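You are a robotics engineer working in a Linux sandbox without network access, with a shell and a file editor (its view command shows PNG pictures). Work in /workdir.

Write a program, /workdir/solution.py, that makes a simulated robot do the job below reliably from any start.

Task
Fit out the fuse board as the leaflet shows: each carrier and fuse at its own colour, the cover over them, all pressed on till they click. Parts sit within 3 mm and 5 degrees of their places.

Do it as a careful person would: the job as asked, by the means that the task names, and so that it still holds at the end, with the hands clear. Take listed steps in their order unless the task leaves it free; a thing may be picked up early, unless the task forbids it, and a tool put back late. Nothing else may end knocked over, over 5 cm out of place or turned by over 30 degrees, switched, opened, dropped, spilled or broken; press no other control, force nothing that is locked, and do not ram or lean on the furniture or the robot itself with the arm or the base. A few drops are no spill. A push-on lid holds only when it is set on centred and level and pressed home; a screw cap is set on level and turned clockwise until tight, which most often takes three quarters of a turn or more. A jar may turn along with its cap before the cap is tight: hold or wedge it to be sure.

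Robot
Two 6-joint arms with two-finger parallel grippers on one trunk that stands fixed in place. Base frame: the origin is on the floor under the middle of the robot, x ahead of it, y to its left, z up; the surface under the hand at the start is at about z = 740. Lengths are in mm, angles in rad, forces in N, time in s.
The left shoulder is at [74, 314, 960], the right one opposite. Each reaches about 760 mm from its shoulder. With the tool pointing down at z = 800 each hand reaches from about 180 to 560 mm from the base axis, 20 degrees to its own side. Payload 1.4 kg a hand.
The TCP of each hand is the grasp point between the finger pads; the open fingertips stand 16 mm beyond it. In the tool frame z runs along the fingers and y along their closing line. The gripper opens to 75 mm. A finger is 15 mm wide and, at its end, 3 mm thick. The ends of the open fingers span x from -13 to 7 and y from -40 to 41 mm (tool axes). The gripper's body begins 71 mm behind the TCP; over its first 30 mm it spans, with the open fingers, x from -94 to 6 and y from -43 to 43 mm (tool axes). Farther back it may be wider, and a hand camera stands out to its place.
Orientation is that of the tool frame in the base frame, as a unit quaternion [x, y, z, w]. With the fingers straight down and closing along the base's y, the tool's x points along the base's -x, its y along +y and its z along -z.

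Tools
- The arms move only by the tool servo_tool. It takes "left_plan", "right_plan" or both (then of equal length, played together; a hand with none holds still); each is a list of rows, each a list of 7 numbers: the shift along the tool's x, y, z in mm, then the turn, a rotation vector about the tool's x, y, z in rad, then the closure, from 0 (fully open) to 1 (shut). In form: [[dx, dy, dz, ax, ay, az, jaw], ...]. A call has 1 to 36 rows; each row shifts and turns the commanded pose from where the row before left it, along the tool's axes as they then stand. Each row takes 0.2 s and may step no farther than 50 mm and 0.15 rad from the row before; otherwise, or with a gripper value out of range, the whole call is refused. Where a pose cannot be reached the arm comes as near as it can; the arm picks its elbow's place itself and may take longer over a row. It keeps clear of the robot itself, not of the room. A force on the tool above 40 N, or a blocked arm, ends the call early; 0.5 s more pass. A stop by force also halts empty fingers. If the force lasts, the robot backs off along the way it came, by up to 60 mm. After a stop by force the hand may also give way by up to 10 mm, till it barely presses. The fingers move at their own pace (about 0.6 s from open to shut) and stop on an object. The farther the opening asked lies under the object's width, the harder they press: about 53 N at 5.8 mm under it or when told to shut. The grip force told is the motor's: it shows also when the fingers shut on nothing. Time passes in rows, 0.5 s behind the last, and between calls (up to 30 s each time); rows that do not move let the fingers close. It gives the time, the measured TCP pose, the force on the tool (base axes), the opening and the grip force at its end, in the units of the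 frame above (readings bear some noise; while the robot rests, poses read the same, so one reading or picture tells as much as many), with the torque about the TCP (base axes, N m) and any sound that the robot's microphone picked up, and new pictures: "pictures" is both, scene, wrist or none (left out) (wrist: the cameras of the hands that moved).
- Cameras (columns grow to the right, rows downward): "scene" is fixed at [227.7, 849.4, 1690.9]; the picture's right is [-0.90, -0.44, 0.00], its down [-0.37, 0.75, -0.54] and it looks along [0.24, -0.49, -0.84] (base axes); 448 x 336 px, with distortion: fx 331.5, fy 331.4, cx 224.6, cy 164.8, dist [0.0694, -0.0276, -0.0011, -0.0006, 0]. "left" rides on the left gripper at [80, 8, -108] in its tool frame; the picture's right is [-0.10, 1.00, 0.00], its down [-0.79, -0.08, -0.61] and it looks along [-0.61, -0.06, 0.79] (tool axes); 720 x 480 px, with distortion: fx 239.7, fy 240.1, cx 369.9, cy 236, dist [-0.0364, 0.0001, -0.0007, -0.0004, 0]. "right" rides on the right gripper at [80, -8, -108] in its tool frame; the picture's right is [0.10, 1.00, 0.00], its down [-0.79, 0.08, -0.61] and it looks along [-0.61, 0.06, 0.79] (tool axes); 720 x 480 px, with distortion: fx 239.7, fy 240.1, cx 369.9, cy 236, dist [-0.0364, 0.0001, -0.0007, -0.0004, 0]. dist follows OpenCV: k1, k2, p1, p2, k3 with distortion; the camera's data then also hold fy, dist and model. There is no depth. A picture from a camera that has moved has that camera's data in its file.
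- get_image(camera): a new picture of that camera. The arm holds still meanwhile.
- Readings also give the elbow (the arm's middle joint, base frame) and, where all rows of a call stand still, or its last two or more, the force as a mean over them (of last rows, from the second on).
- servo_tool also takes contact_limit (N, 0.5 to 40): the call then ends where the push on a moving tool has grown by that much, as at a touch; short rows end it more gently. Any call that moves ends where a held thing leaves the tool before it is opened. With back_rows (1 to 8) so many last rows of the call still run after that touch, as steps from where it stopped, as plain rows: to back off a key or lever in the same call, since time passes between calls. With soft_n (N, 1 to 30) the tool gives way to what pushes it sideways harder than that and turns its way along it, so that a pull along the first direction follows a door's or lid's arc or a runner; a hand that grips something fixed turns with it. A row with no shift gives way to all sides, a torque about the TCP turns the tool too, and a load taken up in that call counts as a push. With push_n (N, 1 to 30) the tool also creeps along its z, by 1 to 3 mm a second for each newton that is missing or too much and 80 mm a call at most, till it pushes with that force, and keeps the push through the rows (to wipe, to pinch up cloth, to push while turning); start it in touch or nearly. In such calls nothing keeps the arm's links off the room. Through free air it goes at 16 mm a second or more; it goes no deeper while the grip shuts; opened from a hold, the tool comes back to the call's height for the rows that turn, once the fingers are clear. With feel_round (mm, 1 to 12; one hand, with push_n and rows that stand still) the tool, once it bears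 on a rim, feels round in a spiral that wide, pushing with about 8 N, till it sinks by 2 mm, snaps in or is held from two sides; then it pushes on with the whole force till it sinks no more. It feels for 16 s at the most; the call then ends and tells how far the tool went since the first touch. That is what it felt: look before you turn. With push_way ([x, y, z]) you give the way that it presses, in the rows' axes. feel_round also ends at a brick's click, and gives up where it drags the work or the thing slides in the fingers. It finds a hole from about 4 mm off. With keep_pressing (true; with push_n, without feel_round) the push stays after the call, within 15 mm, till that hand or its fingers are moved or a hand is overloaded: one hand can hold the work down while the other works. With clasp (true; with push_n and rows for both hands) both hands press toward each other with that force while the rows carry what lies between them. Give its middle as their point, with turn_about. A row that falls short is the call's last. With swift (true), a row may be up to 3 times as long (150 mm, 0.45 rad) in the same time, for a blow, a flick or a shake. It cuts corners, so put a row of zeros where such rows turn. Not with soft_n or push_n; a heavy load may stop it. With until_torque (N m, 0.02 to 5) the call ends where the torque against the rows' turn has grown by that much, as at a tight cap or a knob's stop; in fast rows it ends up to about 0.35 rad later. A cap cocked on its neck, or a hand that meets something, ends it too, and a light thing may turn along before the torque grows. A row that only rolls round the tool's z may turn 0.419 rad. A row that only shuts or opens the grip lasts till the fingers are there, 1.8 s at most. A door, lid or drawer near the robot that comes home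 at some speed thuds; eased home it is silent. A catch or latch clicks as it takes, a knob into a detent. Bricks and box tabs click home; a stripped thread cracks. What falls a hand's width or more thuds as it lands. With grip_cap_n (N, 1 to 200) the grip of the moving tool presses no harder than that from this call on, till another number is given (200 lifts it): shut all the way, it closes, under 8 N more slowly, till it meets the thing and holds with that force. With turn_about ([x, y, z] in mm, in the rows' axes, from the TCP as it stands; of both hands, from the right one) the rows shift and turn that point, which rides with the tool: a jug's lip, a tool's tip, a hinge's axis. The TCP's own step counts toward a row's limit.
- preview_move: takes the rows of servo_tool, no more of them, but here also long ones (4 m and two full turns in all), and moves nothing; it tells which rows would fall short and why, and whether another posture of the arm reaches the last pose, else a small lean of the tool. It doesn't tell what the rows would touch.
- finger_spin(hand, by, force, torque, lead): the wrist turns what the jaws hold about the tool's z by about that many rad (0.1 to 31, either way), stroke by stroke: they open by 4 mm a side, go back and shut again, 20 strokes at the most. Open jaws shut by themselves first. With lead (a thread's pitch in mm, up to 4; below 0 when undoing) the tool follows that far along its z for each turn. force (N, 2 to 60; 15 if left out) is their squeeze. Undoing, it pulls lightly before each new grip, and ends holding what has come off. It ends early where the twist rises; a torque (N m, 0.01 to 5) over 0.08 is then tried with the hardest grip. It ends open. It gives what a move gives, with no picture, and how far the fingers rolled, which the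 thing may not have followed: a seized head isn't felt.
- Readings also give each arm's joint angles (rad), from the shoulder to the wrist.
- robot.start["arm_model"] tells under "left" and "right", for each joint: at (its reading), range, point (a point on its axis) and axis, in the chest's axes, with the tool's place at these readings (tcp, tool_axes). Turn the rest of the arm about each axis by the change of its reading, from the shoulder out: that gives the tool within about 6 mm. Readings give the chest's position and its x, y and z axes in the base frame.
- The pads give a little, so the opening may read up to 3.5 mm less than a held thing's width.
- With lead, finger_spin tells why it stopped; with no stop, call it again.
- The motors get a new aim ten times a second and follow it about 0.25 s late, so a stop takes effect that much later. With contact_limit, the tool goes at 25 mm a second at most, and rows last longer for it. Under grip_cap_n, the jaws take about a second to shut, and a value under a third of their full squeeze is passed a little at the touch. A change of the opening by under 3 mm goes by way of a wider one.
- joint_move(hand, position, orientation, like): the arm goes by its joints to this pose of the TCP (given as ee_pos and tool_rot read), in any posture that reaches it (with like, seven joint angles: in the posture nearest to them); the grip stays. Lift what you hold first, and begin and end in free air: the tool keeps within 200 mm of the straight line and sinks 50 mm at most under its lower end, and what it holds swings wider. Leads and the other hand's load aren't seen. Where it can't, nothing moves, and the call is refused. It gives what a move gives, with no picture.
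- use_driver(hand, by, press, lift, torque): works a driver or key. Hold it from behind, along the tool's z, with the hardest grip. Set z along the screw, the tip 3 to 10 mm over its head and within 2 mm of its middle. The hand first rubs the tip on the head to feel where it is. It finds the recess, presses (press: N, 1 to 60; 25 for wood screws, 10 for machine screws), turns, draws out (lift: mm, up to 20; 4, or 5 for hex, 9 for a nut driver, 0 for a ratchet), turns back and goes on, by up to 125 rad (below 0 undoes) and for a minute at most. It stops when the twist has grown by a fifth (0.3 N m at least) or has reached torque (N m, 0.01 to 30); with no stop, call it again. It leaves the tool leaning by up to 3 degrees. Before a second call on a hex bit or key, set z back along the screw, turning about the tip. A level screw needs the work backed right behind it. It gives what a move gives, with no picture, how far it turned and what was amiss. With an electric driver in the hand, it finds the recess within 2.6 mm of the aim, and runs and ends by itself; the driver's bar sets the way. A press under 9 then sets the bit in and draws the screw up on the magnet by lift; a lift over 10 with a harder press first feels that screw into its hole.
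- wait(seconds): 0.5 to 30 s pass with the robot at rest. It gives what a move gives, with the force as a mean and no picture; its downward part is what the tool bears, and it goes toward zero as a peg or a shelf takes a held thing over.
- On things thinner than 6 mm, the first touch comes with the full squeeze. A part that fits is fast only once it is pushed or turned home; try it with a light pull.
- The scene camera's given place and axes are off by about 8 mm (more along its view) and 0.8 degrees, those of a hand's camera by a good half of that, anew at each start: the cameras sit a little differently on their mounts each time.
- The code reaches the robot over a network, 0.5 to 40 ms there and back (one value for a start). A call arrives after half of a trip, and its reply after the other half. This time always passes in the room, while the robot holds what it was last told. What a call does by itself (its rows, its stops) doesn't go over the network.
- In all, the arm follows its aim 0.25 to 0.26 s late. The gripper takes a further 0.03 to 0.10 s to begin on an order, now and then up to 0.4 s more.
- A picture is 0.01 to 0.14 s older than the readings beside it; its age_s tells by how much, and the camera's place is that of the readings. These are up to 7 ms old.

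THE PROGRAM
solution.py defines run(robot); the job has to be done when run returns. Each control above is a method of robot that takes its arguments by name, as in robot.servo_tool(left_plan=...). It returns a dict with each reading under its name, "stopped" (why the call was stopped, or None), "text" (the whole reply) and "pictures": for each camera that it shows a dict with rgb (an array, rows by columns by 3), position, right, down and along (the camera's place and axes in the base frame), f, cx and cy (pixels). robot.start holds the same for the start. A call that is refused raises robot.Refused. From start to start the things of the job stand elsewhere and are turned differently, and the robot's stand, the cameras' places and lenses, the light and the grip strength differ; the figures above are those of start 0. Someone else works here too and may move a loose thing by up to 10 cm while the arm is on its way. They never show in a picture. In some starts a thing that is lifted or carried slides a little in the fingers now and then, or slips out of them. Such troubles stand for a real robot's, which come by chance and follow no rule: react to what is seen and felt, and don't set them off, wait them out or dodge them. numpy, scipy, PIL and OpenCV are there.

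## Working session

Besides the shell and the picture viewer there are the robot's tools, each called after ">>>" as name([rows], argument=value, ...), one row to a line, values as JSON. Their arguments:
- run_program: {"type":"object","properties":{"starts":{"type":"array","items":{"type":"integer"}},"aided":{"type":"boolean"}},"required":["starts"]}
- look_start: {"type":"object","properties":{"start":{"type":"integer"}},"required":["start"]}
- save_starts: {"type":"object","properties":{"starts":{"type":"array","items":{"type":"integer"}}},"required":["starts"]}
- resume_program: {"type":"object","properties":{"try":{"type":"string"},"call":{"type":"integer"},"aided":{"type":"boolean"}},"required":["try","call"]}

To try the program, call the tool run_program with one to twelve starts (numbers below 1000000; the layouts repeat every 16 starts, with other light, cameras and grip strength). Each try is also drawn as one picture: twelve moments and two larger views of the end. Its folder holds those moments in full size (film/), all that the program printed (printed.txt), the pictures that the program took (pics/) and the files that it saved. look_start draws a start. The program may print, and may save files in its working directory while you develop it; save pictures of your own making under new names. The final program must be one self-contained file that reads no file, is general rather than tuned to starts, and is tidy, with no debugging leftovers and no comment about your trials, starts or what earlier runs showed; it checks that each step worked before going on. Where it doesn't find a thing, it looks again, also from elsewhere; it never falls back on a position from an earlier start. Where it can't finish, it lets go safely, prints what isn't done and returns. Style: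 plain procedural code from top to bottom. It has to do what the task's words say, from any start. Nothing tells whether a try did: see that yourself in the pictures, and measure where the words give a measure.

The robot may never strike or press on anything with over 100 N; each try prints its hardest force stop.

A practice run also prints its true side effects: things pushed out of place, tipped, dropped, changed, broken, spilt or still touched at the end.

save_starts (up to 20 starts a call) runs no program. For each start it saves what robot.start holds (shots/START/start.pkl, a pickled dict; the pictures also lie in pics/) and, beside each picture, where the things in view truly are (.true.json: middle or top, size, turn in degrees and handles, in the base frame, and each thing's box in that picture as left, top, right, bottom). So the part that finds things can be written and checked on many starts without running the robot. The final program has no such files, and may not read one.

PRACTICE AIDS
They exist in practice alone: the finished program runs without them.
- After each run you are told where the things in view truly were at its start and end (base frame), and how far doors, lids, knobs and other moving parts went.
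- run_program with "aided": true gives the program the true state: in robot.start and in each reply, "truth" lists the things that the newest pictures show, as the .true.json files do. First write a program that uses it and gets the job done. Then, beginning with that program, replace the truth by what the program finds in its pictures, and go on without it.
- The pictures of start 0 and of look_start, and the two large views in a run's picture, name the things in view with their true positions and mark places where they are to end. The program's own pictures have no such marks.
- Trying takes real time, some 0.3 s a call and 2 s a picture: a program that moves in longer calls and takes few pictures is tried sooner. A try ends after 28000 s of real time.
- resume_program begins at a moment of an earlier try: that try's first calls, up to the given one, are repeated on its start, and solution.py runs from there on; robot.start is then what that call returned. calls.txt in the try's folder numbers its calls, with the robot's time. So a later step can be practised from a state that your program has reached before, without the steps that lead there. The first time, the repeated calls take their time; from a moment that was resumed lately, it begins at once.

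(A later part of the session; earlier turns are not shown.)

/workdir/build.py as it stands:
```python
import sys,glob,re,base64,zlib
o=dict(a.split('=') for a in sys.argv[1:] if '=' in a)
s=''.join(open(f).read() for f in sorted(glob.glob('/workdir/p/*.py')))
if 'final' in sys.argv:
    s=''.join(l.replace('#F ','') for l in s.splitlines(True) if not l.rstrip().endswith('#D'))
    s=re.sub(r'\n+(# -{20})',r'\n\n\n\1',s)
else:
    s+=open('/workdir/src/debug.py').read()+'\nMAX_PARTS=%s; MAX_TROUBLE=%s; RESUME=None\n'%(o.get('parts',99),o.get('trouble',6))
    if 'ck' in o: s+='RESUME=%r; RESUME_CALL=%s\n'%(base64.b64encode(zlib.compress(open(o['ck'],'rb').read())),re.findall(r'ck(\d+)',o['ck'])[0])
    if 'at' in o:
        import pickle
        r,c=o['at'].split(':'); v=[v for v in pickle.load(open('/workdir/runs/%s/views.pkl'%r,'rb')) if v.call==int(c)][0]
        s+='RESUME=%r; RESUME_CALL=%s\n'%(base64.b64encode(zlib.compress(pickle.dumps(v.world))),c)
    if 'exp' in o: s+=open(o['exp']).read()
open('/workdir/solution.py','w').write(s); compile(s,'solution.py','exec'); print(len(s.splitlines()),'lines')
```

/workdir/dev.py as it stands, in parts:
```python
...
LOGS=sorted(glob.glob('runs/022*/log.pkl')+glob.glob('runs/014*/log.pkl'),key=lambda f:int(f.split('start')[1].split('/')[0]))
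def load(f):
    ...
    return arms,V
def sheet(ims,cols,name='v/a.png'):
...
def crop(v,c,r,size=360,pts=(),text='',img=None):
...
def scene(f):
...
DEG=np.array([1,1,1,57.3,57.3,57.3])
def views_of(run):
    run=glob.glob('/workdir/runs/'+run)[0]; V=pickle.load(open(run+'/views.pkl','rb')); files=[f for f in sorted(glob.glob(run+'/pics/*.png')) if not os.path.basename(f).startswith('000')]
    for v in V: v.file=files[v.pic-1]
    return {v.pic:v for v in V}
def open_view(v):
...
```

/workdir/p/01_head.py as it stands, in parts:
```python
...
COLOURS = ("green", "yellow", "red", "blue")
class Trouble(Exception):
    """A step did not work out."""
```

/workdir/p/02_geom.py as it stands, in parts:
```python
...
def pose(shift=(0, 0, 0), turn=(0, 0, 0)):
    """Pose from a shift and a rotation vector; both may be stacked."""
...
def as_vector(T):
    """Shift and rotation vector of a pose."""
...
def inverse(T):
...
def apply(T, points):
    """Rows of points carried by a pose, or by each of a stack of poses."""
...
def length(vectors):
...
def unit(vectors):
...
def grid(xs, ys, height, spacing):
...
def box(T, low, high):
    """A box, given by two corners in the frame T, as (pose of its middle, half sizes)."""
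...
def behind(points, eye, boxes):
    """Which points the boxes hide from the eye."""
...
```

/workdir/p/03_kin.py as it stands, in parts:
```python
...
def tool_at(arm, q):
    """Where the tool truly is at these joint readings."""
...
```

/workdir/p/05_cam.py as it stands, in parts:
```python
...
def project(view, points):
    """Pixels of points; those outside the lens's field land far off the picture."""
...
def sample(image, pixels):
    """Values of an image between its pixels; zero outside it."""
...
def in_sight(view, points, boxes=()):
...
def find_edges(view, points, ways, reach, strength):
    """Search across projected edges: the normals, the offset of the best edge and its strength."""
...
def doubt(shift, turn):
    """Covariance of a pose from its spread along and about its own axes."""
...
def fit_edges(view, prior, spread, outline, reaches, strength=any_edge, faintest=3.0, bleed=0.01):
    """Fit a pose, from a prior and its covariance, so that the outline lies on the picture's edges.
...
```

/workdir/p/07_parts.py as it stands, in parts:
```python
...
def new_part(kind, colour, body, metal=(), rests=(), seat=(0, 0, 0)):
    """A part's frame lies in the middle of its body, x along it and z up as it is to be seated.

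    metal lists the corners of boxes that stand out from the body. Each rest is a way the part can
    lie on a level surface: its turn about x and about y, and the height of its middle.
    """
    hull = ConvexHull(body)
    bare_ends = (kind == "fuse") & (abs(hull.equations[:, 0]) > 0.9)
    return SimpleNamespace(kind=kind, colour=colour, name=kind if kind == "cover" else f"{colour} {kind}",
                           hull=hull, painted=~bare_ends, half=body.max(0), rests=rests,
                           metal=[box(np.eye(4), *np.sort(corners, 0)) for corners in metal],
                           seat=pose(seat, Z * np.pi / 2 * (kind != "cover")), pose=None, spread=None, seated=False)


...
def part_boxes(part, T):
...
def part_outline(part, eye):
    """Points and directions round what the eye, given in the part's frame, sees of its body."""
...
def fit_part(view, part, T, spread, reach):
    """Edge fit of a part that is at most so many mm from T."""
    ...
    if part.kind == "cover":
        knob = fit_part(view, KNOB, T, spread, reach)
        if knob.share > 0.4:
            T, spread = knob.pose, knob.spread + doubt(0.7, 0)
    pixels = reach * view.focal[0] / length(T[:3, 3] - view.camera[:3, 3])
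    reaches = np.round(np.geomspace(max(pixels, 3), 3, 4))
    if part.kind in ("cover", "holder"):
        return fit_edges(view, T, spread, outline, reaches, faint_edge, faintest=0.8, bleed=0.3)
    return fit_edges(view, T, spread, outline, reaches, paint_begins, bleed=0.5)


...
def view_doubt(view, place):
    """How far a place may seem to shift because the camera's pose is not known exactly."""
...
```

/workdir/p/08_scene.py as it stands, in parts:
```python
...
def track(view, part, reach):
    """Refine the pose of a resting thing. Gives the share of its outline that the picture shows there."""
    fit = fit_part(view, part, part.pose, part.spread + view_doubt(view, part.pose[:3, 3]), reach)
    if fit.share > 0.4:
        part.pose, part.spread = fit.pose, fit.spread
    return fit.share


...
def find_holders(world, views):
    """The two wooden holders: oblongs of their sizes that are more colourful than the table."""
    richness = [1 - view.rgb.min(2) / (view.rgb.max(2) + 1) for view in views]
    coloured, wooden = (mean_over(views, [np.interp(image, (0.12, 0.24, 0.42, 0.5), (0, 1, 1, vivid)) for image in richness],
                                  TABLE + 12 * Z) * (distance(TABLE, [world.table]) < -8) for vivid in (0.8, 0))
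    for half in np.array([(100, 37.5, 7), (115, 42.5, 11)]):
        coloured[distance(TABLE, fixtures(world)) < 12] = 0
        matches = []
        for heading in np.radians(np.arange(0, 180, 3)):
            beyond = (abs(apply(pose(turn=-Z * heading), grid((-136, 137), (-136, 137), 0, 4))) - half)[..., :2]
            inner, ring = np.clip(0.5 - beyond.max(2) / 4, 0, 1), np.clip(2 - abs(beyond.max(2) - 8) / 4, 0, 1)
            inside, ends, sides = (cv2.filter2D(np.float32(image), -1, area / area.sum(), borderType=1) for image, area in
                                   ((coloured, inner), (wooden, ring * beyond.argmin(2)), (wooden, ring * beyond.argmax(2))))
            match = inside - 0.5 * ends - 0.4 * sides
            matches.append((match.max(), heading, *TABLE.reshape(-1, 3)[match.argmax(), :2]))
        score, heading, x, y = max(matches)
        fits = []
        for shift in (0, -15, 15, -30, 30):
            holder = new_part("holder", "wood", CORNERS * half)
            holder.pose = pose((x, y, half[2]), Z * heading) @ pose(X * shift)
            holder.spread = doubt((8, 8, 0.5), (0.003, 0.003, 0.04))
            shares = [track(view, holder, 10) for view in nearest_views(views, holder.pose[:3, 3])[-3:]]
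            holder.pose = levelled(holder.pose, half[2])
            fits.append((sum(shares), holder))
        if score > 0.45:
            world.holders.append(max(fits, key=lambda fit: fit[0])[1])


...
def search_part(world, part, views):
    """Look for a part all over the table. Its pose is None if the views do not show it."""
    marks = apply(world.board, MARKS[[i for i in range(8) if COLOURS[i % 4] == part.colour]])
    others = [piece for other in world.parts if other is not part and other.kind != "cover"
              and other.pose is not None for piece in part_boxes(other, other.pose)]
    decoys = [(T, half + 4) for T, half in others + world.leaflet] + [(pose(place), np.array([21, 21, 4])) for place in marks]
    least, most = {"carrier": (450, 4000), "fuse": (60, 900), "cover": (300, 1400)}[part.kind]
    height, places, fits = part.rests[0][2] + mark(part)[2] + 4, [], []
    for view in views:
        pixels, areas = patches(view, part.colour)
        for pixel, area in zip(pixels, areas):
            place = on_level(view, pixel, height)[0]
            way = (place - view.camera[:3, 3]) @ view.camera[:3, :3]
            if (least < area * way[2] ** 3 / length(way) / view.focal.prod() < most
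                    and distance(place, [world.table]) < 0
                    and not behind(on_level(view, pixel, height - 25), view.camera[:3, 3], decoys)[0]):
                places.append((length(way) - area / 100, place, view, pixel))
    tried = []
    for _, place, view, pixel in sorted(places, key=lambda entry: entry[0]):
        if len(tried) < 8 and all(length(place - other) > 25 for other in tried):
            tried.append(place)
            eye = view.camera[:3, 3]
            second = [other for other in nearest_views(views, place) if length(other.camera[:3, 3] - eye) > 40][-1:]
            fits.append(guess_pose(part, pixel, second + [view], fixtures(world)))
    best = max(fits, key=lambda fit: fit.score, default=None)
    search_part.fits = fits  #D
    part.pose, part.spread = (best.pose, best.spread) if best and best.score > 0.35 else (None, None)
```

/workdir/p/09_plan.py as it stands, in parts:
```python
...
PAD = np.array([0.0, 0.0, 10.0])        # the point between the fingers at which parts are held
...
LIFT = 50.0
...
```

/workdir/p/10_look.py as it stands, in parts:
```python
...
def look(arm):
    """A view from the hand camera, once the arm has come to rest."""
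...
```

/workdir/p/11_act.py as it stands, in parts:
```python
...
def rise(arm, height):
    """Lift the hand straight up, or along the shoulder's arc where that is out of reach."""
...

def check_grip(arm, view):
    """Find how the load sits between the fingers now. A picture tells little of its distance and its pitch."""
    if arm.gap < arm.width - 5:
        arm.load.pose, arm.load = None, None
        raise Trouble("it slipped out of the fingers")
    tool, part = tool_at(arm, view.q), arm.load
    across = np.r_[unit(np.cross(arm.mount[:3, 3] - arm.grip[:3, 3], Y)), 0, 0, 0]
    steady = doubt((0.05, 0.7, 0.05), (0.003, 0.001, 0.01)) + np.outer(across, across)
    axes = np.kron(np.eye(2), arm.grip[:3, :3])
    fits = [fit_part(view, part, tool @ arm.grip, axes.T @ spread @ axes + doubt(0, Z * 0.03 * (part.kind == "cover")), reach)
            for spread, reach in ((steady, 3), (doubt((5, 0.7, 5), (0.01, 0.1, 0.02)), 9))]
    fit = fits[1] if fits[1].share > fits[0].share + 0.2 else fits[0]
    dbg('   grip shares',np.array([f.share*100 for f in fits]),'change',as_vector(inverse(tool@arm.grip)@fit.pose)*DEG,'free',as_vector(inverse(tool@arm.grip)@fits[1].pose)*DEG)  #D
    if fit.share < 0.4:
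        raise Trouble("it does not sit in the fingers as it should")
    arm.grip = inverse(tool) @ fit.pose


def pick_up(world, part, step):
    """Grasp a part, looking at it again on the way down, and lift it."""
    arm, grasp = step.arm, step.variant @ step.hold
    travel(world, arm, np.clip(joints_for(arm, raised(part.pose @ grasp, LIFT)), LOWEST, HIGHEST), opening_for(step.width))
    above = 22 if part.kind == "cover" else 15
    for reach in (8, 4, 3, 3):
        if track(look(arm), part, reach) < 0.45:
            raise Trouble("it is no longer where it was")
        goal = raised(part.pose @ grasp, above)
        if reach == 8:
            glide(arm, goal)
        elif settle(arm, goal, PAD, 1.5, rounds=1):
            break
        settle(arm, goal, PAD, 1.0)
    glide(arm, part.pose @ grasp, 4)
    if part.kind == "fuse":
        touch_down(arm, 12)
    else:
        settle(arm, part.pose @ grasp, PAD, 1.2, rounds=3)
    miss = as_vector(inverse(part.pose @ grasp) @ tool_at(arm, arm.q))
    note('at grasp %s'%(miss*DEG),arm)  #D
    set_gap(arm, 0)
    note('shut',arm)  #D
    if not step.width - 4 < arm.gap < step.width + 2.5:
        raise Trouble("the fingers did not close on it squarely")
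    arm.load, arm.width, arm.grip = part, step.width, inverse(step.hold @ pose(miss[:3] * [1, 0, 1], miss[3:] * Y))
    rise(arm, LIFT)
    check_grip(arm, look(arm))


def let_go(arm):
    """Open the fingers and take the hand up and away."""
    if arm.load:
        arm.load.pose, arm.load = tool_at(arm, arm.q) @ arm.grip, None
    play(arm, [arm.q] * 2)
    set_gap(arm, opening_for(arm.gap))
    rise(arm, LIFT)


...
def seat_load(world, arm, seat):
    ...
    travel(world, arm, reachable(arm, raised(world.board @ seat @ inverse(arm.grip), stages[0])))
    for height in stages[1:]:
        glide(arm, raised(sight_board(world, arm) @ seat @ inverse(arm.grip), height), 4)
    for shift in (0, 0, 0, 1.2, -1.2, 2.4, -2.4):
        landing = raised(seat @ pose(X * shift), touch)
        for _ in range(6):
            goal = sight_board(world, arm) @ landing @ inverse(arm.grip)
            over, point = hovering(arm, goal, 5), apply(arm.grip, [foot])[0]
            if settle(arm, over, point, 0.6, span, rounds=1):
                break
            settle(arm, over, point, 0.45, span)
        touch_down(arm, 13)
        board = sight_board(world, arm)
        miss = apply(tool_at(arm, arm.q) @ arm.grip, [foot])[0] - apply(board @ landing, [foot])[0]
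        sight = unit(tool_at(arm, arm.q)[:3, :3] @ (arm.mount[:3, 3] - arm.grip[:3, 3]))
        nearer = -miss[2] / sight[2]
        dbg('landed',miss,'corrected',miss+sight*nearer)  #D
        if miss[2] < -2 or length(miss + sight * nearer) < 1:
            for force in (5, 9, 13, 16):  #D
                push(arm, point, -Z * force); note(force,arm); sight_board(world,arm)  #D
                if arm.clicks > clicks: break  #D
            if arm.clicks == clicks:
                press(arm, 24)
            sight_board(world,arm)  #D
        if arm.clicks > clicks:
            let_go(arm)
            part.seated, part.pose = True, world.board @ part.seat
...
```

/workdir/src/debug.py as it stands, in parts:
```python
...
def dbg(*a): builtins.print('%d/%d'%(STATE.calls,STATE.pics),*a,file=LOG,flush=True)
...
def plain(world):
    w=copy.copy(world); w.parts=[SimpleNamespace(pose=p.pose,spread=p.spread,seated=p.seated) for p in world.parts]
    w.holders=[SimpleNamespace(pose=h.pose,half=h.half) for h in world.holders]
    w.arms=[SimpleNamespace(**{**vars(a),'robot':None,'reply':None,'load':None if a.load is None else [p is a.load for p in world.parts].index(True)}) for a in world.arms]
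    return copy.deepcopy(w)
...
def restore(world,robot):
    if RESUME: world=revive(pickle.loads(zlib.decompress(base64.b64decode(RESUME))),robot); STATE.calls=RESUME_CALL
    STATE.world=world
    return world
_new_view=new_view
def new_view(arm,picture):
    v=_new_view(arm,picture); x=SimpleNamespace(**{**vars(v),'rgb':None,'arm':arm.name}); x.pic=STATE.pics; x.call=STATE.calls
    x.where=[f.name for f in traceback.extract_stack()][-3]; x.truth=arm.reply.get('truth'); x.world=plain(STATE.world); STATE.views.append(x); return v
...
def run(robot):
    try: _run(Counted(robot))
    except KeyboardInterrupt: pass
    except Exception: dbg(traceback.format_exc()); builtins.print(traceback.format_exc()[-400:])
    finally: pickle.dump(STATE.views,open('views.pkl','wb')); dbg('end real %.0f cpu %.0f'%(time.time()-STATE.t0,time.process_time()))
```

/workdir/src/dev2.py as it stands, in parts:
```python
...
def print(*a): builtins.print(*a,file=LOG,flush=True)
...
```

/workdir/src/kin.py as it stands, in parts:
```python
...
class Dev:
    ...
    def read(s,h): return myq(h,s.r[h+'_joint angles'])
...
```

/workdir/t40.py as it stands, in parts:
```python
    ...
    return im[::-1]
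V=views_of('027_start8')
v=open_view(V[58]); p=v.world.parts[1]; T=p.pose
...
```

View /workdir/v/a.png

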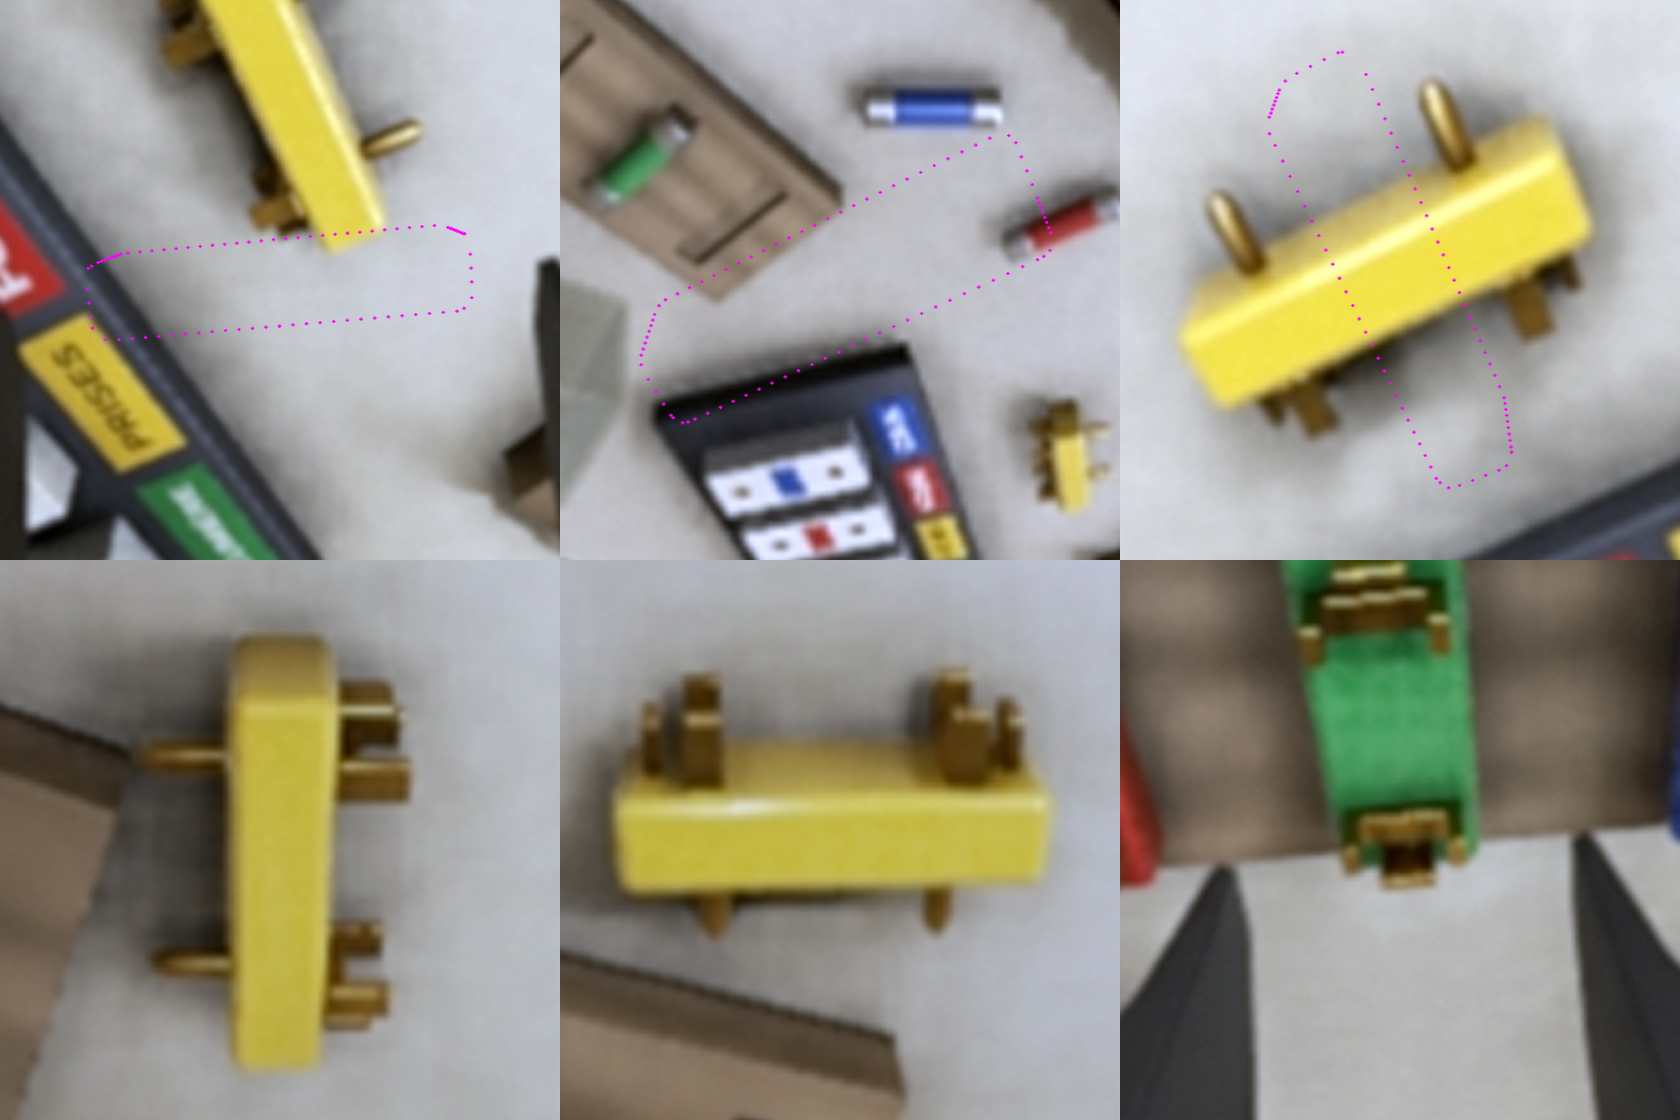

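```bash
cd /workdir; sed -i 's/for v in V: v.file=files\[v.pic-1\]/for v in V: v.file=files[v.pic-1+len(files)-V[-1].pic]/' dev.py; cat > t41.py <<'E'
from dev import *
def boxes_of(g):
    x0,x1,hy,top,y0,y1,bt,s0,s1,sy,st=g[:11]
    e=np.array([[(x0,-hy,7),(x1,hy,top)],[(x0,y0,7),(x1,y1,bt)],[(x0,-y1,7),(x1,-y0,bt)],[(s0,-sy,7),(s1,sy,st)]])
    return [box(np.eye(4),*np.sort(c,0)) for c in [*e,*e*[-1,1,1]]]
G0=np.array([17,23,7,13.3,9,11,20,26.5,28.5,4.7,17])
def edges(g):
    rows=[]
    for (T,h),(_,h0) in zip(boxes_of(g),boxes_of(G0)):
        for way,a,b in ((X,Y,Z),(Y,Z,X),(Z,X,Y)):
            n=int(h0@way/1.2)+1
            for s,t in itertools.product((-1,1),repeat=2):
                for u in (np.arange(n)+.5)/n*2-1: rows.append([T[:3,3]+h*(s*a+t*b+u*way),way,s*a,t*b])
    return np.array(rows)
def keep(E,g,eye):
    to=eye-E[:,0]; k=(E[:,2]*to).sum(1)*(E[:,3]*to).sum(1)<0
    return k&~behind(E[:,0]+.7*(E[:,2]+E[:,3])-.5*(to-.7*(E[:,2]+E[:,3])),eye,boxes_of(g))&~behind(E[:,0],eye,[(np.eye(4),np.array([34,13,6.9]))])
D=[]
for r,ids in (('027_start8',(2,3,4,5,7,16,17,18,19,20,22,29,57,58)),('025_start12',(19,20,21,22,26))):
    V=views_of(r)
    for i in ids:
        if i not in V: continue
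        v=open_view(V[i]); a=v.arm
        p=a.load or min(v.world.parts[:4],key=lambda p:length(p.pose[:2,3]-apply(tool_at(a,v.q),[PAD*(10 if v.where=='look_at' else 1)])[0,:2]))
        T=tool_at(a,v.q)@a.grip if a.load else p.pose
        f=fit_part(v,p,T,doubt(3,.03),5); D.append([v,p,f.pose])
for k in range(len(LOGS)):
    w,V,U=scene(LOGS[k]) if k in (0,4,7,8,13) else (None,[],0)
    for v in V:
        if 'carrier' in v.tag:
            p=w.parts[COLOURS.index(v.tag.split()[0])]; search_part(w,p,[v])
            if p.pose is not None and length(p.pose[:3,3]-v.camera[:3,3])<230 and length(p.pose[:3,3]-v.true[v.tag][:3,3])<6: D.append([v,p,p.pose])
print(len(D)); g=G0.copy()
for it in range(8):
    A=[];b=[]; E=edges(g); dE=[(edges(g+.01*e)[:,0]-E[:,0])*100 for e in np.eye(11)]; ims=[]
    for k,(v,p,T) in enumerate(D):
        eye=(inverse(T)@v.camera)[:3,3]; m=keep(E,g,eye)&in_sight(v,apply(T,E[:,0]))
        P,W=part_outline(p,eye); kk=in_sight(v,apply(T,P))&~behind(P,eye,[(c,h+.8) for c,h in p.metal]); P,W=P[kk],W[kk]
        L=np.r_[E[m,0],P]; W=np.r_[E[m,1],W]; pts=apply(T,L)
        n,off,pk=find_edges(v,pts,W@T[:3,:3].T,3 if it<3 else 2,any_edge)
        sl=((project(v,pts[:,None]+T[:3,:3].T*.01)-project(v,pts)[:,None])*n[:,None]).sum(2)*100
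        J=np.zeros((len(L),11+6*len(D))); J[:,11+6*k:17+6*k]=np.c_[sl,np.cross(L,sl)]
        for j in range(11): J[:m.sum(),j]=(sl[:m.sum()]*dE[j][m]).sum(1)
        wt=np.sqrt((pk>3)/(1+(off/(1.5 if it<3 else .6))**2)); A.append(J*wt[:,None]); b.append(off*wt)
        good=(pk>3)&(abs(off)<.7)
        if it==7: ims.append(crop(v,project(v,T[:3,3]+4*T[:3,2]),40*v.focal[0]/length(eye),350,[project(v,pts[~good]),project(v,pts[good])],'%.2f'%good.mean()))
    A=np.vstack(A); b=np.concatenate(b); H=A.T@A+np.diag(np.r_[np.ones(11),np.tile([.1,.1,.1,300,300,300],len(D))]); x=np.linalg.solve(H,A.T@b)
    g+=x[:11]
    for k,d in enumerate(D): d[2]=d[2]@pose(x[11+6*k:14+6*k],x[14+6*k:17+6*k])
    print(g,b.std())
sheet([ims[i] for i in (1,3,4,6,9,11,13,17,20,24,28,30)],4)
E
python3 t41.py
```

```text
32
[17.3  22.96  7.24 12.77  8.97 10.53 19.74 27.13 28.4   4.79 17.1 ] 0.7604413996288888
[17.43 22.95  7.35 12.44  8.97 10.36 19.62 27.52 28.37  4.83 17.19] 0.6902481262384388
[17.43 22.94  7.41 12.21  9.08 10.31 19.42 27.74 28.36  4.84 17.19] 0.6704990975183203
[17.4  22.96  7.35 12.04  9.12 10.28 19.24 27.8  28.42  4.83 17.17] 0.3354376577006195
[17.37 22.96  7.32 11.94  9.19 10.27 19.12 27.84 28.47  4.83 17.17] 0.3276260533690117
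[17.36 22.97  7.31 11.88  9.3  10.26 19.04 27.86 28.51  4.82 17.14] 0.3225269364735902
[17.34 22.97  7.3  11.84  9.47 10.25 19.02 27.87 28.54  4.82 17.15] 0.3189416517929761
[17.33 22.99  7.29 11.79  9.76 10.25 18.99 27.89 28.58  4.82 17.14] 0.32048754139417335
```

View /workdir/v/a.png

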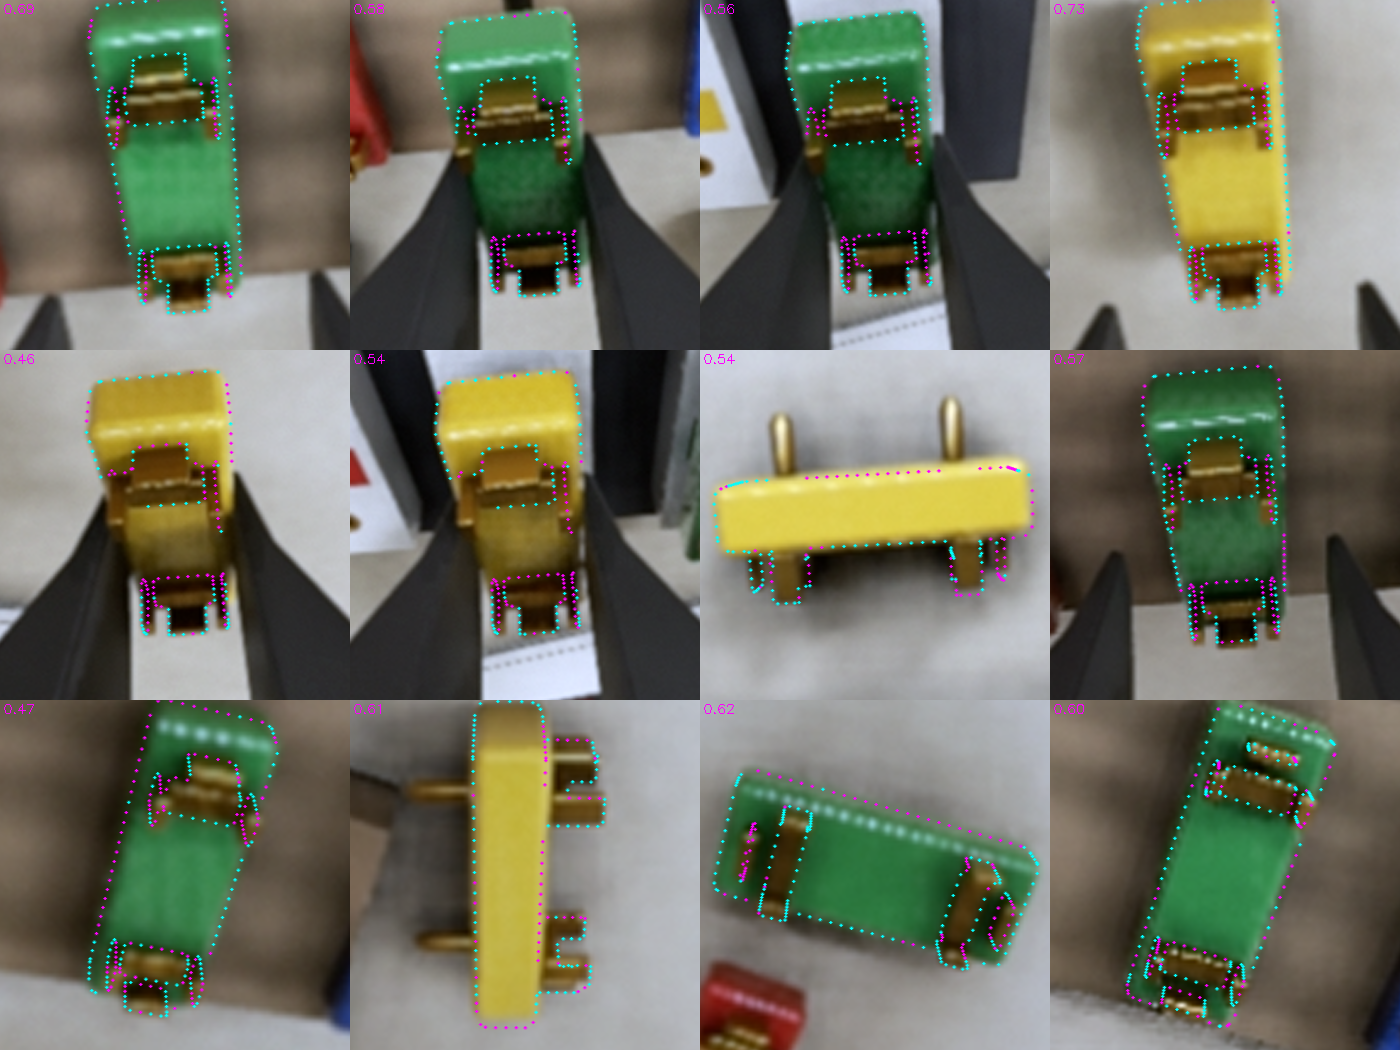

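```bash
cd /workdir; cat > t42.py <<'E'
from dev import *
src=open('t41.py').read(); exec(src[src.index('def boxes_of'):src.index('D=[]')])
g=np.array([17.2,23,7.3,12,8.3,10.3,19.6,26.8,28.5,4.8,17.1]); E=edges(g)
def fit2(v,p,T,spread):
    def outline(T):
        eye=(inverse(T)@v.camera)[:3,3]; m=keep(E,g,eye)&in_sight(v,apply(T,E[:,0]))
        P,W=part_outline(p,eye); kk=in_sight(v,apply(T,P))&~behind(P,eye,[(c,h+.8) for c,h in p.metal])
        return np.r_[E[m,0],P[kk]],np.r_[E[m,1],W[kk]]
    return fit_edges(v,T,spread,outline,(8,5,3,2,2),bleed=.01)
for r,ids in (('027_start8',range(5,15)),('027_start8',range(20,49,2)),('025_start12',range(22,40,2))):
    V=views_of(r); G=None
    for i in ids:
        if i not in V or V[i].world.arms[0].load is None: continue
        v=open_view(V[i]); a=v.arm
        if G is None: G=a.grip
        axes=np.kron(np.eye(2),G[:3,:3]); T=tool_at(a,v.q)@G
        f=fit2(v,a.load,T,axes.T@doubt((4,1,4),(.01,.08,.02))@axes)
        print(r,i,'%.2f'%f.share,as_vector(inverse(T)@f.pose)*DEG,np.sqrt(np.diag(f.spread))*DEG if i in (5,20) else '')
E
python3 t42.py
```

```text
027_start8 5 0.50 [ 0.96 -0.23 -1.02 -0.05 -2.7   0.52] [0.58 0.15 0.64 0.49 1.01 0.25]
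027_start8 6 0.42 [-3.33  0.53  5.03  0.05  1.32 -0.54] 
027_start8 7 0.36 [-4.44  1.37  7.98 -0.09 -1.07 -0.29] 
027_start8 8 0.47 [-2.58  0.37  6.02  0.08 -2.87 -0.15] 
027_start8 9 0.37 [-3.51  1.18  7.04  0.04 -1.77 -0.92] 
027_start8 10 0.41 [-2.93  1.04  4.66 -0.02  1.67 -0.88] 
027_start8 11 0.42 [-2.56  1.08  4.26  0.1   1.22 -1.2 ] 
027_start8 12 0.36 [-3.12  1.    4.81 -0.06  1.9  -0.74] 
027_start8 13 0.40 [-2.96  1.02  6.49  0.06 -2.52 -1.02] 
027_start8 14 0.44 [-3.07  1.04  6.62  0.05 -2.34 -1.18] 
027_start8 20 0.49 [-0.16 -0.33  0.82  0.02 -0.65  0.24] [0.74 0.15 0.53 0.51 0.69 0.26]
027_start8 22 0.54 [-1.76 -0.14  2.66 -0.09 -1.45  0.41] 
027_start8 24 0.49 [-1.35 -0.27  1.65 -0.08  0.13  0.29] 
027_start8 26 0.50 [-1.43 -0.28  1.69 -0.03  0.5   0.25] 
027_start8 28 0.52 [-2.49 -0.05  2.47  0.03  1.29 -0.01] 
027_start8 30 0.48 [-2.22 -0.05  2.28 -0.04  0.91  0.23] 
027_start8 32 0.51 [-1.67 -0.14  1.94 -0.07  0.52  0.34] 
027_start8 34 0.54 [-1.53 -0.25  1.72 -0.01  0.47  0.3 ] 
027_start8 36 0.53 [-1.46 -0.24  1.69 -0.02  0.54  0.33] 
027_start8 38 0.49 [-1.82 -0.12  2.24 -0.19 -0.17  0.43] 
027_start8 42 0.57 [-1.47 -0.25  1.74 -0.09  0.51  0.38] 
027_start8 44 0.57 [-2.23 -0.06  2.24 -0.02  0.76  0.23] 
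027_start8 46 0.54 [-2.11 -0.11  2.14  0.06  0.67  0.08] 
027_start8 48 0.53 [-1.68 -0.25  1.78 -0.09  0.31  0.34] 
025_start12 26 0.40 [-2.83  0.96  2.43  0.31  0.88 -1.16] 
025_start12 28 0.41 [-4.25  0.65  4.16 -0.    1.97 -0.28] 
025_start12 30 0.47 [-2.69  0.31  2.89 -0.05  0.62  0.19] 
025_start12 32 0.37 [-3.62  0.64  3.74  0.04  1.09 -0.25] 
025_start12 34 0.56 [-2.17  0.28  2.56 -0.06  0.3   0.21] 
025_start12 36 0.54 [-1.74  0.16  2.18 -0.08  0.1   0.11] 
025_start12 38 0.60 [-1.91  0.26  2.28  0.    0.14 -0.07] 
```

```bash
cd /workdir; cat > t43.py <<'E'
from dev import *
def texture(view):
    shade = np.log(view.rgb + 30)
    return cv2.GaussianBlur(shade, (0, 0), 0.8) - cv2.GaussianBlur(shade, (0, 0), 3)
def slide(arm,G,before,view):
    cube=np.random.default_rng(0).normal(size=(1500,3)); cube/=abs(cube).max(1,keepdims=True)
    T=tool_at(arm,before.q)@G; boxes=part_boxes(arm.load,T)
    pts=np.vstack([apply(c,cube[:int(h.sum()*25)]*(h+.01)) for c,h in boxes]); pts=pts[in_sight(before,pts,boxes)]
    old=unit(sample(texture(before),project(before,pts)).ravel())
    across=unit(np.cross(arm.mount[:3,3]-G[:3,3],Y))
    S=np.array(list(itertools.product(np.arange(-10,10.1,.25),np.radians(np.arange(-14,15,2)))))
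    D=pose(PAD+S[:,:1]*across,S[:,1:]*Y)@pose(-PAD); tool=tool_at(arm,before.q)
    new=unit(sample(texture(view),project(before,apply(tool@D@inverse(tool),pts))).reshape(len(D),-1))
    m=new@old; return len(pts),m[len(m)//2].round(2),m.max().round(2),S[m.argmax()]*[1,57.3]
import time
for r,ids in (('027_start8',range(5,15,2)),('027_start8',range(20,49,4)),('025_start12',range(22,60,4))):
    V=views_of(r); G=None
    for i in ids:
        if i not in V or V[i].world.arms[0].load is None: continue
        v=open_view(V[i]); a=v.arm
        if G is None: G=a.grip; b=v
        t=time.time(); print(r,i,*slide(a,G,b,v),round(time.time()-t,2))
E
python3 t43.py; grep "nudge" runs/027*/dev.txt | sed -n 14,42p | tr -s ' '
```

```text
027_start8 5 1143 1.0 1.0 [0. 0.] 0.2
027_start8 7 1143 0.93 0.93 [0. 0.] 0.12
027_start8 9 1143 0.9 0.9 [0. 0.] 0.11
027_start8 11 1143 0.9 0.9 [0. 0.] 0.11
027_start8 13 1143 0.9 0.9 [0. 0.] 0.12
027_start8 20 1079 1.0 1.0 [0. 0.] 0.11
027_start8 24 1079 0.94 0.94 [0. 0.] 0.1
027_start8 28 1079 0.94 0.94 [0. 0.] 0.1
027_start8 32 1079 0.93 0.93 [0. 0.] 0.1
027_start8 36 1079 0.94 0.94 [0. 0.] 0.11
027_start8 44 1079 0.93 0.93 [0. 0.] 0.1
027_start8 48 1079 0.93 0.93 [0. 0.] 0.1
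025_start12 26 1131 1.0 1.0 [0. 0.] 0.11
025_start12 30 1131 0.98 0.98 [0. 0.] 0.1
025_start12 34 1131 0.97 0.97 [0. 0.] 0.1
025_start12 38 1131 0.96 0.96 [0. 0.] 0.1
025_start12 42 1131 0.96 0.96 [0. 0.] 0.11
025_start12 46 1131 0.95 0.95 [0. 0.] 0.14
025_start12 50 1131 0.94 0.94 [0. 0.] 0.11
98/22 nudge [ 0. 0. 0. -1.6 0. 0. ] [ 0.1 0. -0.1 -3.1 -0. 0. ] [ 0. 0. 0. -17.4 0. 0. ]
99/22 nudge [ 0. 0. 0. 0. 0. -3.2] [ 0.5 -0.1 0.2 0.2 -0.2 -2. ] [ 0. 0. 0. 0. 0. -13.4]
100/22 nudge [ 0. 0. 0. 0. 0. -4.2] [-0.9 -0. 0. 0. -1.7 -4.1] [ 0. 0. 0. 0. 0. -14.1]
101/22 nudge [0. 0. 0. 0. 0. 0.6] [-0.4 -0.2 -0. 0.1 0.1 -0. ] [ 0. 0. 0. 0. 0. 12.8]
102/22 nudge [0. 0. 0. 0. 0. 3.1] [ 0.1 -0. 0. 0. -0. 6. ] [ 0. 0. 0. 0. 0. 13.1]
104/23 nudge [0. 0. 0. 1.9 4.5 0. ] [ 0.3 0.5 -0.1 4.7 3.9 0.1] [ 0. 0. 0. 14.8 16. 0. ]
105/23 nudge [ 0. 0. 0. -2.5 1.5 0. ] [ 0.5 0.1 -0.2 -0.2 1.8 0.1] [ 0. 0. 0. -16.6 16.3 0. ]
106/23 nudge [ 0. 0. 0. -2.1 0. 0. ] [ 1. -0.1 -0.1 -5. -0.4 0.1] [ 0. 0. 0. -17.8 0. 0. ]
107/23 nudge [0. 0. 0. 2.9 3.3 0. ] [-0.3 0.8 -1.1 9.4 3.8 -0.2] [ 0. 0. 0. 13.4 16.1 0. ]
108/23 nudge [ 0. 0. -0. -4.9 0. 4.2] [-0.1 0.1 -0.1 -0.2 0.1 7. ] [ 0. 0. 0. -16.2 0. 11.6]
109/23 nudge [ 0. 0. 0. -4.4 0. 0. ] [-0.1 -0.2 0.3 -3.6 0. -0. ] [ 0. 0. 0. -17.7 0. 0. ]
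110/23 nudge [ 0. -2.5 0. 0. 0. 0. ] [-0.5 -1. 1. -1.4 -0.6 -1.8] [ 0. -34.9 0. 0. 0. 0. ]
111/23 nudge [0. 0. 0. 0. 0. 3.1] [ 0. 0.1 -0.2 0.8 0. 1.9] [ 0. 0. 0. 0. 0. 10.2]
112/23 nudge [ 0. 0. 0. -1.4 0. 0. ] [ 0.5 0.4 -0.9 -2.2 -0.2 -0. ] [ 0. 0. 0. -18.2 0. 0. ]
118/26 nudge [ 0. -8. 0. 11.1 -3.4 0. ] [-0.6 -7.6 -0.9 10.4 -1.8 2. ] [ 0. -35.3 0. 12.1 -11.9 0. ]
119/26 nudge [ 0. 0. 0. 1.9 -2.4 0. ] [-0.9 -0.5 -0.1 6.2 -2.4 0.1] [ 0. 0. 0. 12.4 -12.7 0. ]
120/26 nudge [ 0. 0. -0. -3.6 0. 5.5] [ 0.7 -0.4 0.3 -0.6 0.5 4.8] [ 0. 0. 0. -18. 0. 10.8]
121/26 nudge [ 0. 0. 0. -3.4 0. 0. ] [ 0.4 0.4 0.3 -1.9 -0.2 0. ] [ 0. 0. 0. -19.5 0. 0. ]
122/26 nudge [ 0. 0. 0. -2.2 0. -4.6] [ 0.1 0.1 -0.1 -0.2 -0. -4. ] [ 0. 0. 0. -20.2 0. -14.1]
123/26 nudge [ 0. 0. 0. -1.9 0. 0. ] [-1.9 -0.1 -0.6 -3.5 -0. 0. ] [ 0. 0. 0. -21.2 0. 0. ]
124/26 nudge [ 0. 0. 0. 2.2 -3.5 0. ] [ 0.4 0.2 0.6 8.4 -3.2 0. ] [ 0. 0. 0. 10.9 -12.8 0. ]
125/26 nudge [ 0. 0. 0. -6.6 0. 0. ] [ 1. -0.2 -0.8 -3.6 1.4 -0.1] [ 0. 0. 0. -20.4 0. 0. ]
126/26 nudge [ 0. 0. 0. -2.5 -0. -3.9] [ 0. 0.1 -0.1 -0.1 -0. -3. ] [ 0. 0. 0. -21.9 0. -14.5]
128/27 nudge [ 0. 0. 0. -3. 2.3 0. ] [ 0.1 0.7 0.3 -4.1 5.9 0. ] [ 0. 0. 0. -22.9 15.9 0. ]
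129/27 nudge [ 0. 0. 0. 0. -3.3 0. ] [-1.6 -0.1 0.1 0.1 -7.2 0. ] [ 0. 0. 0. 0. -12.9 0. ]
135/30 nudge [ 0. 11.6 -0. -15.6 4.5 -5.2] [ 0.9 13.7 -0.8 -13.7 1.7 -2. ] [ 0. 30.3 0. -22.5 14.4 -14.9]
136/30 nudge [0. 0. 0. 0. 5.6 0. ] [-0. -0. 0.1 0.1 3. -0. ] [ 0. 0. 0. 0. 15.8 0. ]
137/30 nudge [ 0. -0. 0. -1.9 0. -7.8] [ 0.4 0.7 -0.9 -2.1 -1.4 -9.1] [ 0. 0. 0. -23.1 0. -16.4]
138/30 nudge [0. 0. 0. 0. 2.8 0. ] [-0.2 0.1 -0. -0.1 1.3 0.2] [ 0. 0. 0. 0. 17.1 0. ]
```

```bash
cd /workdir; python3 - <<'E'
s=open('p/11_act.py').read()
a=s.index('def check_grip'); b=s.index('def pick_up')
s=s[:a]+'''def texture(view):
    shade = np.log(view.rgb + 30)
    return cv2.GaussianBlur(shade, (0, 0), 0.8) - cv2.GaussianBlur(shade, (0, 0), 3)


def fit_grip(arm):
    """Find by its outline how the load sits between the fingers, and keep the picture."""
    view, part = look(arm), arm.load
    across = np.r_[unit(np.cross(arm.mount[:3, 3] - arm.grip[:3, 3], Y)), 0, 0, 0]
    axes = np.kron(np.eye(2), arm.grip[:3, :3])
    spread = axes.T @ (doubt((0.05, 0.5, 0.05), (0.003, 0.001, 0.006)) + 2 * np.outer(across, across)) @ axes
    if part.kind == "cover":
        spread += doubt(1, (0.01, 0.01, 0.04))
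    fit = fit_part(view, part, tool_at(arm, arm.q) @ arm.grip, spread, 4)
    dbg('   grip share %.2f'%fit.share,'change',as_vector(inverse(tool_at(arm, arm.q)@arm.grip)@fit.pose)*DEG)  #D
    arm.grip, arm.grip_view = inverse(tool_at(arm, arm.q)) @ fit.pose, view


def check_grip(arm, view):
    """Follow a load that slides or turns between the fingers, by comparing it with the kept picture."""
    if arm.gap < arm.width - 5:
        raise Trouble("it slipped out of the fingers")
    kept, tool = arm.grip_view, tool_at(arm, arm.grip_view.q)
    cube = np.random.default_rng(0).normal(size=(1500, 3))
    cube /= abs(cube).max(1, keepdims=True)
    boxes = part_boxes(arm.load, tool @ arm.grip)[arm.load.kind == "cover":]
    skin = np.vstack([apply(T, cube[:int(25 * half.sum())] * (half + 0.01)) for T, half in boxes])
    skin = skin[in_sight(kept, skin, boxes)]
    slides = grid((-10, 10.1), (-2, 2.1), 0, 0.25).reshape(-1, 3)
    across = unit(np.cross(arm.mount[:3, 3] - PAD, Y))
    moves = pose(PAD + slides[:, :1] * across, slides[:, 1:2] * Y / 8) @ pose(-PAD)
    shown = sample(texture(view), project(kept, apply(tool @ moves @ inverse(tool), skin))).reshape(len(moves), -1)
    matches = unit(shown) @ unit(sample(texture(kept), project(kept, skin)).ravel())
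    best = (matches - 0.03 * np.minimum(abs(slides), 0.5).sum(1)).argmax()
    if slides[best].any() or matches[best]<.7: dbg('   SLIDE',slides[best][:2]*[1,57.3/8],'%.2f %.2f'%(matches[len(moves)//2],matches[best]))  #D
    if matches[best] < 0.35:
        raise Trouble("it has shifted between the fingers")
    if slides[best].any():
        arm.grip, arm.grip_view = moves[best] @ arm.grip, view


'''+s[b:]
s=s.replace('''    rise(arm, LIFT)
    check_grip(arm, look(arm))
''','''    fit_grip(arm)
    rise(arm, LIFT)
    check_grip(arm, look(arm))
''')
s=s.replace("point, 0.6, span, rounds=1","point, 0.8, span, rounds=1").replace("point, 0.45, span)","point, 0.6, span, rounds=5)")
s=s.replace("for force in (5, 9, 13, 16)","for force in (8, 16)")
open('p/11_act.py','w').write(s)
s=open('p/12_run.py').read()
s=s.replace('''        if arm.load:
            rise''','''        if arm.load and arm.gap > arm.width - 5:
            rise''')
open('p/12_run.py','w').write(s)
s=open('p/07_parts.py').read()
s=s.replace("paint_begins, bleed=0.5","paint_begins, bleed=1.0")
open('p/07_parts.py','w').write(s)
s=open('p/08_scene.py').read()
s=s.replace('''    fit = fit_part(view, part, part.pose, part.spread + view_doubt(view, part.pose[:3, 3]), reach)
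    if fit.share > 0.4:
        part.pose, part.spread = fit.pose, fit.spread
''','''    axes = np.kron(np.eye(2), part.pose[:3, :3])
    spread = axes.T @ doubt((reach / 2, reach / 2, 0.15), (0.002, 0.002, reach / 150)) @ axes
    fit = fit_part(view, part, part.pose, spread, reach)
    dbg('   track %.2f'%fit.share,as_vector(inverse(part.pose)@fit.pose)*DEG) if part.kind!='holder' else 0  #D
    if fit.share > 0.4:
        part.pose = fit.pose
''')
s=s.replace('''            holder.spread = doubt((8, 8, 0.5), (0.003, 0.003, 0.04))
''','')
s=s.replace("part.pose, part.spread = (best.pose, best.spread) if best and best.score > 0.35 else (None, None)","part.pose = best.pose if best and best.score > 0.35 else None")
open('p/08_scene.py','w').write(s)
for f in ('p/07_parts.py','src/debug.py'):
    s=open(f).read().replace("pose=None, spread=None,","pose=None,").replace("spread=p.spread,",""); open(f,'w').write(s)
E
python3 build.py ck=runs/025_start8/ck36.pkl trouble=1
```

```text
1462 lines
```

>>> resume_program(try="runs/025_start8", call=36, aided=true)

```text
start 8: the program ran to its end; ended at 128 s after 14 calls; force stops 0; side effects: fb carrier0 is still touched; picture: runs/028_start8/film.png
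truly, at the start (base frame, mm): slate fuse board middle [477.0, 240.0, 758.0], turned -116.0 degrees; green fuse carrier middle [377.0, 486.0, 769.0], turned -97.0 degrees; green fuse middle [365.0, -5.0, 757.0], turned -90.0 degrees; yellow fuse carrier middle [516.0, 558.0, 761.0], turned -76.0 degrees; yellow fuse middle [262.0, -114.0, 747.0], turned 53.0 degrees; red fuse carrier middle [370.0, 426.0, 769.0], turned -97.0 degrees; red fuse middle [270.0, 145.0, 747.0], turned -102.0 degrees; blue fuse carrier middle [385.0, 545.0, 769.0], turned -97.0 degrees; blue fuse middle [275.0, 61.0, 747.0], turned 45.0 degrees; clear fuse cover middle [510.0, -34.0, 783.0], turned -72.0 degrees; fuse holder middle [365.0, -30.0, 747.0], turned -90.0 degrees; carrier holder middle [381.0, 515.0, 751.0], turned -97.0 degrees
truly, at the end (base frame, mm): slate fuse board middle [477.0, 240.0, 758.0], turned -116.0 degrees; green fuse carrier middle [376.0, 485.0, 817.0], turned -97.0 degrees; green fuse middle [365.0, -5.0, 757.0], turned -90.0 degrees; yellow fuse carrier middle [516.0, 558.0, 761.0], turned -76.0 degrees; red fuse carrier middle [370.0, 426.0, 769.0], turned -97.0 degrees; red fuse middle [270.0, 145.0, 747.0], turned -102.0 degrees; blue fuse carrier middle [385.0, 545.0, 769.0], turned -97.0 degrees; blue fuse middle [275.0, 61.0, 747.0], turned 45.0 degrees; clear fuse cover middle [510.0, -34.0, 783.0], turned -72.0 degrees; carrier holder middle [381.0, 515.0, 751.0], turned -97.0 degrees; leaflet middle [765.0, 321.0, 873.0], turned -94.0 degrees
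hp6-python3-3.13.15/lib/python3.13/copy.py", line 222, in _deepcopy_dict
    y[deepcopy(key, memo)] = deepcopy(value, memo)
                             ~~~~~~~~^^^^^^^^^^^^^
    y = copier(memo)
TypeError: Counted.__getattr__.<locals>.f() takes 0 positional arguments but 1 was given
```

```bash
cd /workdir; grep -v "nudge\|off seat\|shut\|checkpoint" runs/028*/dev.txt | cut -c1-150 | tr -s ' ' | head -100
```

```text
40/2 == green carrier [376.2 488.5 29. ] tilt 0 score [0.73] left lean 12 width 26 x 0 cost 0.6 seat roll 0
42/3 track 0.84 [-1.4 1.3 0. -0. 0. -0.4]
44/4 track 0.74 [ 1.1 -0.2 -0. -0. 0. -0.1]
46/4 at grasp [-0.4 0.9 -0.8 -0.1 -0.3 -0.1] pad [376.7 488.2 32.4] F [-2.2, -1.6, -0.4] gap 44.0 
48/5 grip share 0.87 change [-0.6 -0.1 -0.6 -0. -0. 0.1]
50/6 Traceback (most recent call last):
 File "solution.py", line 1456, in run
 try: _run(Counted(robot))
 ~~~~^^^^^^^^^^^^^^^^
 File "solution.py", line 1395, in run
 fit_out(world, part)
 ~~~~~~~^^^^^^^^^^^^^
 File "solution.py", line 1372, in fit_out
 pick_up(world, part, step)
 ~~~~~~~^^^^^^^^^^^^^^^^^^^
 File "solution.py", line 1265, in pick_up
 check_grip(arm, look(arm))
 ~~~~^^^^^
 File "solution.py", line 1044, in look
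 return new_view(arm, arm.reply["pictures"][arm.name])
 File "solution.py", line 1445, in new_view
 x.where=[f.name for f in traceback.extract_stack()][-3]; x.truth=arm.reply.get('truth'); x.world=plain(STATE.world); STATE.views.append(x); return
 ~~~~~^^^^^^^^^^^^^
 File "solution.py", line 1425, in plain
 return copy.deepcopy(w)
 ~~~~~~~~~~~~~^^^
 y = _reconstruct(x, memo, *rv)
 state = deepcopy(state, memo)
 y = copier(x, memo)
 y[deepcopy(key, memo)] = deepcopy(value, memo)
 ~~~~~~~~^^^^^^^^^^^^^
 y = copier(x, memo)
 append(deepcopy(a, memo))
 ~~~~~~~~^^^^^^^^^
 y = _reconstruct(x, memo, *rv)
 state = deepcopy(state, memo)
 y = copier(x, memo)
 y[deepcopy(key, memo)] = deepcopy(value, memo)
 ~~~~~~~~^^^^^^^^^^^^^
 y = _reconstruct(x, memo, *rv)
 state = deepcopy(state, memo)
 y = copier(x, memo)
 y[deepcopy(key, memo)] = deepcopy(value, memo)
 ~~~~~~~~^^^^^^^^^^^^^
 y = _reconstruct(x, memo, *rv)
 state = deepcopy(state, memo)
 y = copier(x, memo)
 y[deepcopy(key, memo)] = deepcopy(value, memo)
 ~~~~~~~~^^^^^^^^^^^^^
 y = copier(memo)
TypeError: Counted.__getattr__.<locals>.f() takes 0 positional arguments but 1 was given

50/6 end real 38 cpu 1
```

```bash
cd /workdir; python3 - <<'E'
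s=open('src/debug.py').read()
s=s.replace("'robot':None,'reply':None,","'robot':None,'reply':None,'grip_view':getattr(getattr(a,'grip_view',None),'pic',None),")
s=s.replace("x.pic=STATE.pics;","x.pic=v.pic=STATE.pics;")
s=s.replace("dbg(traceback.format_exc());","dbg(traceback.format_exc()[-900:]);").replace("format_exc()[-400:]","format_exc()[-150:]")
s=s.replace("    STATE.world=world\n","    STATE.world=world\n    for a in world.arms:\n        if a.load: a.grip_view=new_view(a,robot.start['pictures'][a.name])\n")
open('src/debug.py','w').write(s)
E
python3 build.py ck=runs/025_start8/ck36.pkl trouble=1
```

```text
1464 lines
```

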